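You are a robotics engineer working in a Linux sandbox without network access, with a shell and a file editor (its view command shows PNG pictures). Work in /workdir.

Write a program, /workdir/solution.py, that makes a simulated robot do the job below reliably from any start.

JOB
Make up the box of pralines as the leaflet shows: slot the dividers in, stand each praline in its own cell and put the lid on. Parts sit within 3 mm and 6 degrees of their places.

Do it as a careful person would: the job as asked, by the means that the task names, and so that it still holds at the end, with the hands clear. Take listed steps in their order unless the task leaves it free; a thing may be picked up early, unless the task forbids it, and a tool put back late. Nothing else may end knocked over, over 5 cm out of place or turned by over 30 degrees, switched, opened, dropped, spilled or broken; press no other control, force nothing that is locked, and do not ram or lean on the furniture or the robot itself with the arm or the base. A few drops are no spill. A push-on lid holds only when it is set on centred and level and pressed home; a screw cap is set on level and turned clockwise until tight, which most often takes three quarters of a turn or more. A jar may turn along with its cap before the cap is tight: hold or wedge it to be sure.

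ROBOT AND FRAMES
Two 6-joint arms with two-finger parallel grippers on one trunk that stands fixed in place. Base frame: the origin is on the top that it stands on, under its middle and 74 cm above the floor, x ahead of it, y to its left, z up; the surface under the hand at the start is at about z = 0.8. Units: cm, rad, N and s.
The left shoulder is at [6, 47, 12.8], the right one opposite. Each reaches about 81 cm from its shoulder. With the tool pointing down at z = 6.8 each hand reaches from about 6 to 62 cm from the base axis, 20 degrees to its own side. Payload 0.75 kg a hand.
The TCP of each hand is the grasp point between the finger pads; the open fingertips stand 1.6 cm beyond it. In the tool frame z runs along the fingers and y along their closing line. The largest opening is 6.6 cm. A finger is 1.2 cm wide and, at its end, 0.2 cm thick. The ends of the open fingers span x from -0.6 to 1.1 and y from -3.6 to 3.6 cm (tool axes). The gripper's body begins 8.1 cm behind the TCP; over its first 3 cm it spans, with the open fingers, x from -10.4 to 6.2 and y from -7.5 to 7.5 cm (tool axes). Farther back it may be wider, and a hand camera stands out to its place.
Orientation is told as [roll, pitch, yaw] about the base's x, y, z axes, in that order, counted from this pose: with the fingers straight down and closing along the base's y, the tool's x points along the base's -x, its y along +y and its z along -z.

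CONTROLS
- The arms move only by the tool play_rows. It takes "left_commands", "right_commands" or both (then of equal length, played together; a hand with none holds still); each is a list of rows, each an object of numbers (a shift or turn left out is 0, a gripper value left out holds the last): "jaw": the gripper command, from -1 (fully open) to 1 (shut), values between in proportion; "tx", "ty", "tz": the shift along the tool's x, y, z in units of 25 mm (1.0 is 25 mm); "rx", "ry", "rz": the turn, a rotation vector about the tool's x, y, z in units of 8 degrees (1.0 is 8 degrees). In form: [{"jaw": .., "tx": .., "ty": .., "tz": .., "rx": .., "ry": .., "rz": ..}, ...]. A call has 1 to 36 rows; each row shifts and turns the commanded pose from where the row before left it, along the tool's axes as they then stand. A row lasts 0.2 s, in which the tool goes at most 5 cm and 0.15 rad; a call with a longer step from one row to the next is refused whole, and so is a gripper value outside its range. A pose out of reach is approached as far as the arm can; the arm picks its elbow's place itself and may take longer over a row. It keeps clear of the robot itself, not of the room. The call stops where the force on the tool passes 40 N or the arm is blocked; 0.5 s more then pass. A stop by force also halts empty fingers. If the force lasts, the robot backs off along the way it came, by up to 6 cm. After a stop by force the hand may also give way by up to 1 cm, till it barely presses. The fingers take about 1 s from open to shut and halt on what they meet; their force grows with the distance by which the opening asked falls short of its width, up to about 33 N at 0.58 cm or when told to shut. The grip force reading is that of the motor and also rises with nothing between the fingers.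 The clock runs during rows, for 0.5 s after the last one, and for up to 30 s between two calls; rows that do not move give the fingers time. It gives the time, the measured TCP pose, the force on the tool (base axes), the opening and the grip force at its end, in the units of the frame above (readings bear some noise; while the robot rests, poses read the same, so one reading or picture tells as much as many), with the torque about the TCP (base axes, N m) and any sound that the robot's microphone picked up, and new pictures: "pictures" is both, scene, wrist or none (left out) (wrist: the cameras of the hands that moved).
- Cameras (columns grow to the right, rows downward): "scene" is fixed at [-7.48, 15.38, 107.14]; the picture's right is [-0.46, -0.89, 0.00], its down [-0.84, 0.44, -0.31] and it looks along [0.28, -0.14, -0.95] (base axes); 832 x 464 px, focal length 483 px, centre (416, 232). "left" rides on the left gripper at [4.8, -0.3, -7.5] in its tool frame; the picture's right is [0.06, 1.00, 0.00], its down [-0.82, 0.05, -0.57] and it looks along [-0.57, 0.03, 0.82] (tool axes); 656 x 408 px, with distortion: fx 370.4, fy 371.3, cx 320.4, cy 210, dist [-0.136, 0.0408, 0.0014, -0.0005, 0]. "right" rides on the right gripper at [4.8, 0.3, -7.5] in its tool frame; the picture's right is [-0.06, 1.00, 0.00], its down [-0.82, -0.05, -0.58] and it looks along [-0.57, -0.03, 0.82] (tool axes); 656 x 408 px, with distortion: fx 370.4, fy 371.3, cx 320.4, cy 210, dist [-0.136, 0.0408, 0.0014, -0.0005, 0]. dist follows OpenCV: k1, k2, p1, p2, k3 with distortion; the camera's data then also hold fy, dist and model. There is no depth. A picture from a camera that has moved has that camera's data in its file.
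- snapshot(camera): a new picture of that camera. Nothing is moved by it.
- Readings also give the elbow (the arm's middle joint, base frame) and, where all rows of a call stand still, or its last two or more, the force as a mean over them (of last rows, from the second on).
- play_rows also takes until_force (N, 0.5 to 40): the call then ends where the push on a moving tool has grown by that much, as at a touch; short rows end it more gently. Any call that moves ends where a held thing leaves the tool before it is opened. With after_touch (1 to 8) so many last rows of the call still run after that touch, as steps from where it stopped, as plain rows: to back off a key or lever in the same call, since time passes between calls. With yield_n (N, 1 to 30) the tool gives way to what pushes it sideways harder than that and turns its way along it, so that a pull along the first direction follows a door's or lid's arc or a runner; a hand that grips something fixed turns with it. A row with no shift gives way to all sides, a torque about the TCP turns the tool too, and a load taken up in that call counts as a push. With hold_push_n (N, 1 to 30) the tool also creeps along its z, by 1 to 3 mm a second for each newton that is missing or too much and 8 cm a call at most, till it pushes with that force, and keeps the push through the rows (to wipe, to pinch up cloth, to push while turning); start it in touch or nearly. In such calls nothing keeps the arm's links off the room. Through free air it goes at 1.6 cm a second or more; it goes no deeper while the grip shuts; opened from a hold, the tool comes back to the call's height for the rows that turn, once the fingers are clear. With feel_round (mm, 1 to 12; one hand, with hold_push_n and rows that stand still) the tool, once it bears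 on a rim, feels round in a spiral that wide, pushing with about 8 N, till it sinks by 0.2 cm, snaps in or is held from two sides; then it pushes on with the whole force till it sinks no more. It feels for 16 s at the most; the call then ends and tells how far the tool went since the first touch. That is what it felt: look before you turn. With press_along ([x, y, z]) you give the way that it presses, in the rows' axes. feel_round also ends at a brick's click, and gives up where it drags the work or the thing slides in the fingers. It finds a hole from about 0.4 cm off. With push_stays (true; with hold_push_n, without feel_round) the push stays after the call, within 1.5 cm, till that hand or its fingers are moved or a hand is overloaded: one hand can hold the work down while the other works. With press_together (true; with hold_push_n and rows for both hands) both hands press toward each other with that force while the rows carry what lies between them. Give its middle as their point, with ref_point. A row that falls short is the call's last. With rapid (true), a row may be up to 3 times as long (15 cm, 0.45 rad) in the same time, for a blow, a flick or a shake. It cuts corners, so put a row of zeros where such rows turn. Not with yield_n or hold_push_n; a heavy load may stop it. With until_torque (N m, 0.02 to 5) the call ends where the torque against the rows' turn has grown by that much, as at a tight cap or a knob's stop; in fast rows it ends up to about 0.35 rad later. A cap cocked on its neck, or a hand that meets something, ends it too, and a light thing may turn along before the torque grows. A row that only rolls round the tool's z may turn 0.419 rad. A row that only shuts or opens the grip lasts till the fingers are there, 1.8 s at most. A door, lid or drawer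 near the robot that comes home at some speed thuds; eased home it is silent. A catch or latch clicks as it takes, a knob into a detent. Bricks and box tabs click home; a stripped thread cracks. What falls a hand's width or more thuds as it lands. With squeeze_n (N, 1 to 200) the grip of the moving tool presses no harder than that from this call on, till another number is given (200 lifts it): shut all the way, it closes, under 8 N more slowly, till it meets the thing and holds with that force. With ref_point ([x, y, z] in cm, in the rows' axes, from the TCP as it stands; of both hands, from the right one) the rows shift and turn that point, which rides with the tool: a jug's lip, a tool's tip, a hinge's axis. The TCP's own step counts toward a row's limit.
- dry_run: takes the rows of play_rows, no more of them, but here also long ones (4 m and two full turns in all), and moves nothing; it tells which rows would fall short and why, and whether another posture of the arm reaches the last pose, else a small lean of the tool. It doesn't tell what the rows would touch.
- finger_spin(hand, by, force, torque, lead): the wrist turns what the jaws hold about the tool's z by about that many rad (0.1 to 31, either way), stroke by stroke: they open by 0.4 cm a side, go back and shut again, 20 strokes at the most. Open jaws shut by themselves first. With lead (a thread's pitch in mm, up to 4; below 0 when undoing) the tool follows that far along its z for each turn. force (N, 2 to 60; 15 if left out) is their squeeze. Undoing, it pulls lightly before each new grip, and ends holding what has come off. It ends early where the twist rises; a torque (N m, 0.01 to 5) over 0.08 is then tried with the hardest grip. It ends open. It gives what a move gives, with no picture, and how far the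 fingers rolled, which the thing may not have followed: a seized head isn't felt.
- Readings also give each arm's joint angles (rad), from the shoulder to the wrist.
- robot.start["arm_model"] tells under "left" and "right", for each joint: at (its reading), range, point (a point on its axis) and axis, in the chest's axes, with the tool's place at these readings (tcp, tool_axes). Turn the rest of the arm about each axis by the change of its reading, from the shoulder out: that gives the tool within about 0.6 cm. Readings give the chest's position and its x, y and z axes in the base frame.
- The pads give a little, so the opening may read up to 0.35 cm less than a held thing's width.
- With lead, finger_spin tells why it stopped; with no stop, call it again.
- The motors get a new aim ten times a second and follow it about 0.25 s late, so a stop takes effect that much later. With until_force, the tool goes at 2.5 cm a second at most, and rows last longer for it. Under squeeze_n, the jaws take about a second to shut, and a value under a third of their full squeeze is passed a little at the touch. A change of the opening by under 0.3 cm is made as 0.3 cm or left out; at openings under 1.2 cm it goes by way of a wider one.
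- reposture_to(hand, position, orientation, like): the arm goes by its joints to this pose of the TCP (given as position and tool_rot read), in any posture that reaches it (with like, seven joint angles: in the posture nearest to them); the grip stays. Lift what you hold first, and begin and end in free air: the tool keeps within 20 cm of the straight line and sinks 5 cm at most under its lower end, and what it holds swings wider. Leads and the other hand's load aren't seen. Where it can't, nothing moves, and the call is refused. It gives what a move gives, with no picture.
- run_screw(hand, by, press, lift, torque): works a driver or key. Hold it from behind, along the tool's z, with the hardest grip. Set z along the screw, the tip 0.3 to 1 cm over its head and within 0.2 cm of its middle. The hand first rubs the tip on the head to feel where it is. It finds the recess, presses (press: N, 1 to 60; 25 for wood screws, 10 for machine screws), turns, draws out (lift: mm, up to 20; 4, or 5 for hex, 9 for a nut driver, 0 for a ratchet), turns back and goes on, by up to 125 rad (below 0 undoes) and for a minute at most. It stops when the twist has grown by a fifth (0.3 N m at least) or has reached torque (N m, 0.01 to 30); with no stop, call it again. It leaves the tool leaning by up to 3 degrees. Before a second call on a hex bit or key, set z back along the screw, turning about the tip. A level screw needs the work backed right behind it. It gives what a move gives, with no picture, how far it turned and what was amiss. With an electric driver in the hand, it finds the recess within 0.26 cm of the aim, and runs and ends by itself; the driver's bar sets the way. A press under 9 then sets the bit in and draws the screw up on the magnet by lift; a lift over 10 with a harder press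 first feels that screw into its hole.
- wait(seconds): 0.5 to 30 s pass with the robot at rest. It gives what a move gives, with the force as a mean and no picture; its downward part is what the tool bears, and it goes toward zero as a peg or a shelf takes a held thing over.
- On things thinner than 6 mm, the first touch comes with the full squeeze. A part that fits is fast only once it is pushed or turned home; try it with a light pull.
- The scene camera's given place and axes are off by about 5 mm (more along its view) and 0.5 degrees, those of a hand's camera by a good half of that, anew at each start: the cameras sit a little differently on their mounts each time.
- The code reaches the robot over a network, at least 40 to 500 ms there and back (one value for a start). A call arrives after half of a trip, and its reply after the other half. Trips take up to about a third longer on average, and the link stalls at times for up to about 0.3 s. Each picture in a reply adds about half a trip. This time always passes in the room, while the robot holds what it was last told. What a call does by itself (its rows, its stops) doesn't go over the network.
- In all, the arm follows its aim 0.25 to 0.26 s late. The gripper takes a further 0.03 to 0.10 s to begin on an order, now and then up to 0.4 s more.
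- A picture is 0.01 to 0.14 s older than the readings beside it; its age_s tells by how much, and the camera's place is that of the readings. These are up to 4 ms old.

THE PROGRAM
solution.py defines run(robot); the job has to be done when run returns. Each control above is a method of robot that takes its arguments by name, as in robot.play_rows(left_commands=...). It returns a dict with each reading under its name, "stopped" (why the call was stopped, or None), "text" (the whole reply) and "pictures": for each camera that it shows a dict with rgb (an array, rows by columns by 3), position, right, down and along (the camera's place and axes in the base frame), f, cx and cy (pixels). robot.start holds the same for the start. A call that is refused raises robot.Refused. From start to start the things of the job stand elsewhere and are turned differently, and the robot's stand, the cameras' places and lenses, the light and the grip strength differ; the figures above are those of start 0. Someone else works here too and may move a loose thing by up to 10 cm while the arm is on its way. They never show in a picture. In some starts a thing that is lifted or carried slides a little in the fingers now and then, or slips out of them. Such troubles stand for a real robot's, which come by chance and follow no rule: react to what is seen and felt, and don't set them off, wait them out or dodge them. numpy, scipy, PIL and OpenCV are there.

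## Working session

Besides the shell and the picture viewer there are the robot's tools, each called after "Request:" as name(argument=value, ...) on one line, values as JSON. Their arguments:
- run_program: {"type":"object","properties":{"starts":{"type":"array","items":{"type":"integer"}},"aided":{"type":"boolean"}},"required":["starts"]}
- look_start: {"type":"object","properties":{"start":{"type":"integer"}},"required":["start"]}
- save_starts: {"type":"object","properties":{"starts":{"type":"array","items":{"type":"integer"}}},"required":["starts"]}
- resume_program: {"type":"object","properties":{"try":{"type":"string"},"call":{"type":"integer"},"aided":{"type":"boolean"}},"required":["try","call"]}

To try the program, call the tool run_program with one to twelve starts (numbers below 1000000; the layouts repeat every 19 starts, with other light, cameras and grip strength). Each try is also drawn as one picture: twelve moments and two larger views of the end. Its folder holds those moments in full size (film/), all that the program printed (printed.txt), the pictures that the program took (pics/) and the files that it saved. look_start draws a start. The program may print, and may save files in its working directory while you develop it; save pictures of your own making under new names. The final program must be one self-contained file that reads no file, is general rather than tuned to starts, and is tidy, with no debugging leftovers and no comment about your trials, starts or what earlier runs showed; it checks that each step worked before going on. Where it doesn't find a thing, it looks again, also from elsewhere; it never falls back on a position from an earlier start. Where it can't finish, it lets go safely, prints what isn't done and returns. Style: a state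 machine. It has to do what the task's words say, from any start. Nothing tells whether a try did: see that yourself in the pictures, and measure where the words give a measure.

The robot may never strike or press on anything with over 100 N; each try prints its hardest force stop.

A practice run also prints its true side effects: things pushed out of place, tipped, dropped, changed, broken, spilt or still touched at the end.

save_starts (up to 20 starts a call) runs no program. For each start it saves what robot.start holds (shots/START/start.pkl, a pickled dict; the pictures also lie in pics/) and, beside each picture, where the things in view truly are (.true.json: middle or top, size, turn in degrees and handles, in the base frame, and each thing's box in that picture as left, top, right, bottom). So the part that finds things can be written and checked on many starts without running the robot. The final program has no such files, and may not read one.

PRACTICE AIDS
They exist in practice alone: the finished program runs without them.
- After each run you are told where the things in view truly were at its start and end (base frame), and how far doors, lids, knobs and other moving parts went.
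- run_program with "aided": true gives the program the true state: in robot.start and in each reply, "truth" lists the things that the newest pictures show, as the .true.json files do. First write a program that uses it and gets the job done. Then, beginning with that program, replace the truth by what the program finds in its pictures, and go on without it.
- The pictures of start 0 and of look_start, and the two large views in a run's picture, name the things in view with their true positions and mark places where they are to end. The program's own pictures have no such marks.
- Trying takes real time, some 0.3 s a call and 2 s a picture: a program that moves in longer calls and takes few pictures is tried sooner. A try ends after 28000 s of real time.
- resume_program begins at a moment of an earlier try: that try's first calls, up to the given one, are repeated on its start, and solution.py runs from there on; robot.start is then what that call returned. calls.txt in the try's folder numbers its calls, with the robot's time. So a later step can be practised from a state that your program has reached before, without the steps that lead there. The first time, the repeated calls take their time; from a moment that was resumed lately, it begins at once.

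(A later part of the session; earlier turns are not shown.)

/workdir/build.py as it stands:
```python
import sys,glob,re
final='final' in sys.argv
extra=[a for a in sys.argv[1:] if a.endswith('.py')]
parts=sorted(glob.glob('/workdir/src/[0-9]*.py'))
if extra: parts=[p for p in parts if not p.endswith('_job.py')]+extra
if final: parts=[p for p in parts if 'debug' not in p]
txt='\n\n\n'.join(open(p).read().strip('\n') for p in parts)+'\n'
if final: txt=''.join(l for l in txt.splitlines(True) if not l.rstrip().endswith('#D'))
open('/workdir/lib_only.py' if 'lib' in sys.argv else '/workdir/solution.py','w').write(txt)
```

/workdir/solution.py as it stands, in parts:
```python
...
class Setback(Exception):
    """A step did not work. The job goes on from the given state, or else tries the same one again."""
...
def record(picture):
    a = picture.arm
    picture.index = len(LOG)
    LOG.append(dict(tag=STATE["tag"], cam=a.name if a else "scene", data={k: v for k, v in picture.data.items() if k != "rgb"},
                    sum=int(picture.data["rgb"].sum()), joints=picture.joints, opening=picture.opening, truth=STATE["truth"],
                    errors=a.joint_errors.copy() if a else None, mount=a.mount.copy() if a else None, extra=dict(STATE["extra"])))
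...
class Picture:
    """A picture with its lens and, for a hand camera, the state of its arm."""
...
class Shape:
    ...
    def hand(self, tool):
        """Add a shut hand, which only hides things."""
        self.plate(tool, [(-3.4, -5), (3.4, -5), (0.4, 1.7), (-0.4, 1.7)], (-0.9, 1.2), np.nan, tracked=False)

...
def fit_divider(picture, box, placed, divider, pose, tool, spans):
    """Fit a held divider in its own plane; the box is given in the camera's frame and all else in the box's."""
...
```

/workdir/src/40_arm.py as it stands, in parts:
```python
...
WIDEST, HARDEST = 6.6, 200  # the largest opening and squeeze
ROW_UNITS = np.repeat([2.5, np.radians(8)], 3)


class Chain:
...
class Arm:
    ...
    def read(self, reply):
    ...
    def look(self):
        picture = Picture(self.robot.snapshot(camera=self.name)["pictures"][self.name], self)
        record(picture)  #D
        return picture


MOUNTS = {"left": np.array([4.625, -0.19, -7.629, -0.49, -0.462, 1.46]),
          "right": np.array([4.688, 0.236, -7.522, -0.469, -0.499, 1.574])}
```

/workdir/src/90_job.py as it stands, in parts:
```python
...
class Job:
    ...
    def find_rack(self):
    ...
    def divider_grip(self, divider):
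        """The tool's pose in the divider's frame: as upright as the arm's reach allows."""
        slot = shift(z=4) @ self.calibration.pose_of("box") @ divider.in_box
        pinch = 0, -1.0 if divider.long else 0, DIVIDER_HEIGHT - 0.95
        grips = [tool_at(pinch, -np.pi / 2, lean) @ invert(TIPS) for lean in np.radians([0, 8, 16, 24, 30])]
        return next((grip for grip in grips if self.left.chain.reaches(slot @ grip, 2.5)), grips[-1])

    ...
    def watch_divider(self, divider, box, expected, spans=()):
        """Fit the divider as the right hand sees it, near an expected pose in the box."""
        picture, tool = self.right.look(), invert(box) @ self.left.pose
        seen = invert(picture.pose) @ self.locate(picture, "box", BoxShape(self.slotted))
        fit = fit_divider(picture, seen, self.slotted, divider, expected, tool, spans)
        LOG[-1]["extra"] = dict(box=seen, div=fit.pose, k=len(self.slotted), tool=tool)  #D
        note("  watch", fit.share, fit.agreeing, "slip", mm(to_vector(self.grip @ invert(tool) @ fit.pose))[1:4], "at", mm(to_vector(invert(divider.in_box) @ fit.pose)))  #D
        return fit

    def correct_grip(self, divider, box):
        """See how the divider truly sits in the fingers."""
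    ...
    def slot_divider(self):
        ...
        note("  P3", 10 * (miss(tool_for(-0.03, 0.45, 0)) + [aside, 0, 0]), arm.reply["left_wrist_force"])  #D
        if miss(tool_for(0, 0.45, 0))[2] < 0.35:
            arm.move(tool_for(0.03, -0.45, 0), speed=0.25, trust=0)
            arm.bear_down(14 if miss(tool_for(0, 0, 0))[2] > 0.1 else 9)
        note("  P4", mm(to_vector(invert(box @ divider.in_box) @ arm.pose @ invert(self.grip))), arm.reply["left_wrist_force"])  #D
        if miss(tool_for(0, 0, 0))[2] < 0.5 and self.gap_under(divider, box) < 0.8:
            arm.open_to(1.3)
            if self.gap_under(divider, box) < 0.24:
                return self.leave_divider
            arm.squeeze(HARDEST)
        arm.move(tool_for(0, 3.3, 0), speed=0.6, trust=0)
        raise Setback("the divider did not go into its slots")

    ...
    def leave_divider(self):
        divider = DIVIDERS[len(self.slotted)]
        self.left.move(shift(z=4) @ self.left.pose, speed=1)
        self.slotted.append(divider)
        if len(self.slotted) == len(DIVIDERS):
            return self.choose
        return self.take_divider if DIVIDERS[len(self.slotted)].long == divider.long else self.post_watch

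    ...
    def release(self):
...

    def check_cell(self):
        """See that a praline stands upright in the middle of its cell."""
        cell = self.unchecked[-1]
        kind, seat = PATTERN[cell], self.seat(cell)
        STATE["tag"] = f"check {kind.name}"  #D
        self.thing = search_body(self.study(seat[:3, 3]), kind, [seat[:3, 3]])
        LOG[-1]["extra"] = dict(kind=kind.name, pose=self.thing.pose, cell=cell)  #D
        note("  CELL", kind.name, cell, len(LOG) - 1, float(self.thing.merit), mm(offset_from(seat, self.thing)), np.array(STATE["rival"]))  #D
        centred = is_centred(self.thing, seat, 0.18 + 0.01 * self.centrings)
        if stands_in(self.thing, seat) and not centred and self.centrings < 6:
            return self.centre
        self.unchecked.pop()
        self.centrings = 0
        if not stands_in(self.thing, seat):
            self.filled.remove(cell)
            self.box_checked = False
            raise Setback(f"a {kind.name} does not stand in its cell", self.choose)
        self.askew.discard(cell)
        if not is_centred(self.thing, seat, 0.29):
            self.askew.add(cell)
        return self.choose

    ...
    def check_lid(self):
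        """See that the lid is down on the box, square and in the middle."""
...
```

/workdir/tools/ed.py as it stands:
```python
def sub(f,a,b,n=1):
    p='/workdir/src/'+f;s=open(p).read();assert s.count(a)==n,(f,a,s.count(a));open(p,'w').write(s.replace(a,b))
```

```bash
cd /workdir && cp -r src src_028 && python build.py final && python tools/lint.py; grep -nE "#D|note\(|LOG|STATE|LAGS|\.index\b|grip_force|\.reply|\.data\b|pickle|open\(|peek|test_drop|Spy|debug|residual" solution.py; grep -niE "start [0-9]|run [0-9]|trial run|earlier (run|tr)|tuned|layout" solution.py; wc -l solution.py; sed -n '/^# -* the job/,/def slot_divider/p' solution.py; sed -n '/def finish/,$p' solution.py
```

```text
once: ['run']
undefined: set()
attrs never read: {'state'}
longest [120, 120, 120, 120, 120] 0
1171:    def is_open(self, place):
1244:            return self.is_open(blob.place)
1967 solution.py
# ---------------------------------------------------------------- the job

PATIENCE = 24  # so many setbacks without progress end the job
SURE = 1000  # the merit of a thing whose place is known
SURVEY = {"left": [(14, 14, 0.3), (36, 4, 0.5), (46, 20, 0.3), (44, 38, 0), (22, 30, 0.3)],
          "right": [(14, -10, -0.3), (36, -6, -0.5), (46, -20, -0.3), (44, -42, 0), (28, -44, 0), (22, -26, -0.3)]}


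class Job:
    def __init__(self, robot):
        self.robot = robot
        self.left, self.right = self.arms = [Arm(robot, "left"), Arm(robot, "right")]
        self.calibration = Calibration(self.arms)
        self.slotted, self.things = [], []  # the dividers that are in, and the loose things that are known
        self.filled, self.unchecked, self.askew = [], [], set()  # cells
        self.box_checked, self.lid_fell, self.lid_on = True, False, False
        self.surveys = self.setbacks = self.centrings = 0
        self.room = self.pictures = self.thing = self.plan = self.grip = self.lid_home = self.at_work = None

    def progress(self):
        return len(self.slotted) + len(self.filled) - len(self.unchecked)

    # ---- looking

    def park(self, arm):
        arm.travel(tool_at((33, 42 * arm.side, 26), 0, 0.1), 18)

    def employ(self, arm):
        """Have the other hand out of the way."""
        self.at_work, other = arm, self.right if arm is self.left else self.left
        if distance(other.pose[:3, 3], (33, 42 * other.side)) > 3 or other.pose[2, 3] < 20:
            self.park(other)

    def glance(self, arm, x, y, twist=0.0):
        """A picture of a place on the table and of all around it, from high up."""
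        arm.travel(arm.viewpoint(np.array([x, y, 0.0]), 35, twist, -0.25), 18)
        return arm.look()

    def sight(self, arm, name, shape, view, span=1.0):
        """Look at a fixed thing from a viewpoint and, if it is there, calibrate by it."""
        arm.travel(arm.viewpoint(self.calibration.pose_of(name)[:3, 3] + 2 * UP, *view), 8)
        picture = arm.look()
        pose = invert(picture.pose) @ self.calibration.pose_of(name)
        fit = shape.search(picture, pose, span)
        if fit.share > max(0.62, 0.75 - 0.04 * self.setbacks) and fit.agreeing > 60:
            self.calibration.add(name, picture, fit)
            return True
        return False

    def locate(self, picture, name, shape):
        """The pose of a fixed thing as a hand sees it from where it is now."""
        expected = self.calibration.pose_of(name)
        fit = shape.fit(picture, invert(picture.pose) @ expected, (0.15, 0.006), (6, 4, 3, 2))
        return picture.pose @ fit.pose if fit.agreeing > 25 else expected

    # ---- states

    def set_up_cameras(self):
        for arm in self.arms:
            self.park(arm)
            wide = arm.look()
            arm.open_to(1.4)
            arm.mount = fit_mount([wide, arm.look()], arm.mount)
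            arm.open_to(WIDEST)
        return self.find_box

    def find_box(self):
        """Look for the box with the scene camera and with the right hand, each time from another place."""
        scene = Picture(self.robot.snapshot(camera="scene")["pictures"]["scene"])
        away, angle = min(self.setbacks, 3), 2.4 * self.setbacks
        nearer = self.glance(self.right, 27 + 3 * away * np.cos(angle), 3 + 6 * away * np.sin(angle))
        for patch in sorted(blue_patches(nearer) + blue_patches(scene), key=lambda patch: -patch[3])[:4]:
            self.calibration.places["box"] = np.array(patch[:3])
            if self.sight(self.right, "box", BoxShape(), (32, 0, -0.1), 3.5):
                return self.calibrate
        raise Setback("the box was not found")

    def calibrate(self):
        for arm in (self.right, self.left):
            seen = arm is self.right or self.sight(arm, "box", BoxShape(), (32, 0, -0.1), 3.5)
            for view in ((27, -0.6, 0), (25, 0.7, 0), (24, 0, 0.3)):
                seen += self.sight(arm, "box", BoxShape(), view, (3.5, 2, 1, 1)[seen])
            if seen < 3:
                raise Setback(f"the {arm.name} hand does not see the box well")
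            if arm is self.right:
                self.park(arm)
        return self.survey

    def survey(self):
        """Look over the whole table with both hands, each time from somewhat different places."""
        self.pictures, swing, aside = [], 0.4 * np.sin(2.2 * self.surveys), 9 * np.sin(1.3 * self.surveys) ** 3
        self.surveys += 1
        for arm in (self.left, self.right):
            self.employ(arm)
            for x, y, twist in SURVEY[arm.name]:
                self.pictures.append(self.glance(arm, x, y + aside * arm.side, twist + swing))
        self.park(self.right)
        self.room = self.left.room = self.right.room = Room(self.pictures, self.calibration.pose_of("box"))
        self.things = self.room.spot(self.pictures)
        self.room.bow = next((thing.place for thing in self.things if thing.kind is LID), None)
        return self.find_rack if len(self.slotted) < len(DIVIDERS) else self.choose

    def find_rack(self):
        box, shape = self.calibration.places["box"], RackShape(DIVIDERS)
        patches = [patch for p in self.pictures for patch in wooden_patches(p) if distance(patch, box) > 15]
        for patch in sorted(patches, key=lambda patch: distance(patch, box))[:4]:
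            self.calibration.places["rack"] = np.r_[patch[:2], box[2]]
            if (self.sight(self.left, "rack", shape, (28, 0, -0.1), 3)
                    and self.sight(self.left, "rack", shape, (22, -0.9, 0))):
                return self.post_watch
        raise Setback("the rack was not found", self.survey)

    def divider_grip(self, divider):
        """The tool's pose in the divider's frame: as upright as the arm's reach allows."""
        slot = shift(z=4) @ self.calibration.pose_of("box") @ divider.in_box
        pinch = 0, -1.0 if divider.long else 0, DIVIDER_HEIGHT - 0.95
        grips = [tool_at(pinch, -np.pi / 2, lean) @ invert(TIPS) for lean in np.radians([0, 8, 16, 24, 30])]
        return next((grip for grip in grips if self.left.chain.reaches(slot @ grip, 2.5)), grips[-1])

    def post_watch(self):
        """Set the right hand where it sees the face of the next dividers and is out of the left one's way."""
        box, long = self.calibration.pose_of("box"), DIVIDERS[len(self.slotted)].long
        work = [shift(z=rise) @ box @ divider.in_box @ self.divider_grip(divider)
                for divider in DIVIDERS if divider.long == long for rise in (0, divider.show_height + 1)]
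        twist = bearing(box[:3, 0]) + (0.7 if long else 1.5) - bearing(box[:3, 3] - self.right.chain.shoulder)
        views = [self.right.viewpoint(box[:3, 3] + 2.5 * UP, gap, twist, 0.25) for gap in range(28, 46)]
        view = next((view for view in views if min(gap_between_hands(view, pose) for pose in work) > 5), views[-1])
        self.right.travel(view, 14)
        return self.take_divider

    def take_divider(self):
        divider, arm = DIVIDERS[len(self.slotted)], self.left
        grip = self.divider_grip(divider)
        arm.open_to(1.8)
        arm.travel(shift(z=1.6) @ self.calibration.pose_of("rack") @ divider.in_rack @ grip, 8)
        slot = self.locate(arm.look(), "rack", RackShape(DIVIDERS[len(self.slotted):])) @ divider.in_rack
        arm.approach(slot @ grip, 0.12, 3, UP)
        arm.squeeze(HARDEST)
        self.grip = to_pose(to_vector(invert(slot) @ arm.pose @ invert(grip)) * [0, 1, 1, 1, 0, 0]) @ grip
        arm.move(shift(z=3) @ arm.pose, speed=1)
        return self.slot_divider

    def watch_divider(self, divider, box, expected, spans=()):
        """Fit the divider as the right hand sees it, near an expected pose in the box."""
        picture, tool = self.right.look(), invert(box) @ self.left.pose
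        seen = invert(picture.pose) @ self.locate(picture, "box", BoxShape(self.slotted))
        fit = fit_divider(picture, seen, self.slotted, divider, expected, tool, spans)
        return fit

    def correct_grip(self, divider, box):
        """See how the divider truly sits in the fingers."""
        expected = invert(box) @ self.left.pose @ invert(self.grip)
        held = self.watch_divider(divider, box, expected, (0.6, 1.5))
        if held.share < 0.45 or held.agreeing < 25:
            state = self.take_divider if self.left.opening < 0.04 else self.slot_divider
            raise Setback("the divider does not show in the fingers", state)
        slip = to_vector(invert(held.pose) @ expected) * [0, 1, 1, 1, 0, 0]
        self.grip = to_pose(slip * np.where(np.abs(slip) < [1, 0.15, 0.15, 0.008, 1, 1], 0.5, 1)) @ self.grip

    def slot_divider(self):
    def finish(self):
        """Set down what is still held, clear the hands and tell what is not done."""
        for arm in self.arms:
            try:
                if arm.taken_at is not None:
                    arm.travel(shift(z=0.3) @ arm.taken_at, 11, 2.2)
                    arm.open_to(arm.opening + 0.6)
                    arm.lift_off()
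                self.park(arm)
            except Setback as setback:
                print(setback)
        counts = {"dividers not slotted in": len(DIVIDERS) - len(self.slotted),
                  "pralines not in their cells": len(PATTERN) - len(self.filled),
                  "pralines not seen to be in the middle of their cells": len(self.askew.union(self.unchecked)),
                  "lid not on": int(not self.lid_on)}
        missing = [f"{what}: {count}" for what, count in counts.items() if count]
        print("Not done: " + "; ".join(missing) if missing else "The box is made up.")


def offset_from(seat, thing):
    """How a thing is shifted and turned from a seat, leaving out turns that make no difference to it."""
    offset = to_vector(invert(seat) @ stood_up(thing.pose))
    offset[5] = 0 if thing.kind in ROUND else wrap(offset[5], np.pi if thing.kind is LID else np.pi / 2)
    return offset


def stands_in(thing, seat):
    return (thing.merit > 0.7 * thing.kind.least_merit and tilt_of(thing.pose) < UPRIGHT
            and np.linalg.norm(thing.place - seat[:3, 3]) < 1.1)


def is_centred(thing, seat, tolerance):
    offset = offset_from(seat, thing)
    return np.hypot(*offset[:2]) < tolerance and abs(offset[5]) < 0.3 * tolerance


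def run(robot):
    job = Job(robot)
    state, progress = job.set_up_cameras, 0
    while state and job.setbacks < PATIENCE:
        try:
            state = state()
        except (Setback, ValueError) as setback:  # a fit that has nothing to go by raises ValueError
            print("Setback:", setback)
            state = getattr(setback, "state", None) or state
            job.setbacks += 1
        if job.progress() > progress:
            progress, job.setbacks = job.progress(), 0
    job.finish()
```

```bash
cd /workdir && cat > /tmp/e.py <<'EOF'
exec(open('tools/ed.py').read())
f='90_job.py'
sub(f,'''        fit = fit_divider(picture, seen, self.slotted, divider, expected, tool, spans)
''','''        fit = fit_divider(picture, seen, self.slotted, divider, expected, tool, spans)  #D
''')
sub(f,'''fit.pose)))  #D
        return fit
''','''fit.pose)))  #D
        return fit  #D
        return fit_divider(picture, seen, self.slotted, divider, expected, tool, spans)
''')
sub('40_arm.py','''        picture = Picture(self.robot.snapshot(camera=self.name)["pictures"][self.name], self)
        record(picture)  #D
        return picture
''','''        picture = Picture(self.robot.snapshot(camera=self.name)["pictures"][self.name], self)  #D
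        record(picture)  #D
        return picture  #D
        return Picture(self.robot.snapshot(camera=self.name)["pictures"][self.name], self)
''')
sub(f,'''class Job:
''','''class Job:
    """The state machine. Each state is a method that does one step and returns the next state, or raises Setback.

    Getting ready: set_up_cameras, find_box, calibrate, survey, find_rack.
    Each divider: post_watch, take_divider, slot_divider, leave_divider.
    Each praline and the lid: choose, inspect (look_around), decide, take, lift, put or put_lid, release.
    Checks: check_cell (centre), check_box, check_lid.
    """

''')
def doc(name, text):
    sub(f,'    def %s(self):\n'%name,'    def %s(self):\n        """%s"""\n'%(name,text))
doc('set_up_cameras',"Find how each camera sits on its hand.")
doc('calibrate',"Find the joint errors of both arms by looking at the box from several sides.")
doc('find_rack',"Find the rack of dividers among the wooden things that the survey has shown.")
doc('take_divider',"Draw the next divider out of the rack by its upper edge.")
doc('leave_divider',"Draw the open fingers off a divider that was seen to be down in its slots.")
doc('take',"See that the thing is still in its place, and grip it gently.")
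doc('lift',"Raise the thing a little, and see that it stays in the fingers.")
doc('release',"Let go of the thing, and note where it now is.")
sub(f,"    # ---- states\n","    # ---- getting ready\n")
sub(f,"    def divider_grip(self, divider):","    # ---- dividers\n\n    def divider_grip(self, divider):")
sub(f,"    def check_cell(self):","    # ---- checks\n\n    def check_cell(self):")
s=open('src/40_arm.py').read()
m=s[s.index('\n\nMOUNTS = '):]
s=s.replace(m,'').replace('ROW_UNITS = np.repeat([2.5, np.radians(8)], 3)\n','ROW_UNITS = np.repeat([2.5, np.radians(8)], 3)\n# About where each camera sits in the frame of its tool, as a shift and a rotation vector.\n'+m.lstrip('\n'))
open('src/40_arm.py','w').write(s)
EOF
python /tmp/e.py; python build.py final; python tools/lint.py; python - <<'EOF'
import ast
src=open('solution.py').read(); t=ast.parse(src)
for fn in ast.walk(t):
    if isinstance(fn,ast.FunctionDef):
        st={n.id for n in ast.walk(fn) if isinstance(n,ast.Name) and isinstance(n.ctx,ast.Store)}|{a.arg for a in fn.args.args}
        ld={n.id for n in ast.walk(fn) if isinstance(n,ast.Name) and isinstance(n.ctx,ast.Load)}
        if st-ld-{'_','self'}: print(fn.name,st-ld)
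        b=fn.body
        if len(b)>1 and isinstance(b[-1],ast.Return) and isinstance(b[-1].value,ast.Name) and isinstance(b[-2],ast.Assign) and getattr(b[-2].targets[0],'id',0)==b[-1].value.id: print('ret',fn.name)
EOF
grep -n -B2 -A4 "^MOUNTS" solution.py; grep -n -A8 "def look(self)" solution.py; python -c "import solution"; grep -n "#" solution.py | grep -v "# ----" | cut -c1-140
```

```text
once: ['run']
undefined: set()
attrs never read: {'state'}
longest [120, 120, 120, 120, 120] 0
810-ROW_UNITS = np.repeat([2.5, np.radians(8)], 3)
811-# About where each camera sits in the frame of its tool, as a shift and a rotation vector.
812:MOUNTS = {"left": np.array([4.625, -0.19, -7.629, -0.49, -0.462, 1.46]),
813-          "right": np.array([4.688, 0.236, -7.522, -0.469, -0.499, 1.574])}
814-
815-
816-class Chain:
1046:    def look(self):
1047-        return Picture(self.robot.snapshot(camera=self.name)["pictures"][self.name], self)
1048-
1049-
1050-# ---------------------------------------------------------------- calibration
1051-
1052-class Calibration:
1053-    """Joint errors of the arms and places of the fixed things, from sightings by the hand cameras."""
1054-
341:    mix = (1.0, 0.0, -0.9)  # the blend of red, green and blue in which the tones show
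527:SLAB = 1.4  # the height of the marble slab
528:UPRIGHT = 0.12  # the largest tilt that counts as standing
612:PRALINES = [DARK, CHERRY, PISTACHIO, LAYERED]  # in the leaflet's order
619:ON_TOP = (0, 0)  # the cell of the lid
807:FRICTION = np.array([2.7, 11, 5, 3, 3, 2.5]) / 1000  # how far each joint trails its command
808:SAG = np.array([0, 15, 5, 0, 0, 0]) / 1000  # how far its load draws it off
809:WIDEST, HARDEST = 6.6, 200  # the largest opening and squeeze
811:# About where each camera sits in the frame of its tool, as a shift and a rotation vector.
902:        self.taken_at = None  # where the fingers shut on what they hold
1104:TIPS = shift(0.22, 0, 1.55)  # the middle of the fingertips in the tool's frame
1106:POSTS = np.array([(0, 0, 3.5), (6, 47, 6.5), (6, -47, 6.5)])  # x, y and radius of the trunk and of the arms' feet
1262:GOOD_TURN = np.radians(65)  # a lying praline that is turned by less and not stood up may roll back
1263:GRIP_PLAYS = (2.0, 1.2, 0.6)  # how much wider than a thing the fingers may come down on it
1415:PATIENCE = 24  # so many setbacks without progress end the job
1416:SURE = 1000  # the merit of a thing whose place is known
1434:        self.slotted, self.things = [], []  # the dividers that are in, and the loose things that are known
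1435:        self.filled, self.unchecked, self.askew = [], [], set()  # cells
1978:        except (Setback, ValueError) as setback:  # a fit that has nothing to go by raises ValueError
```

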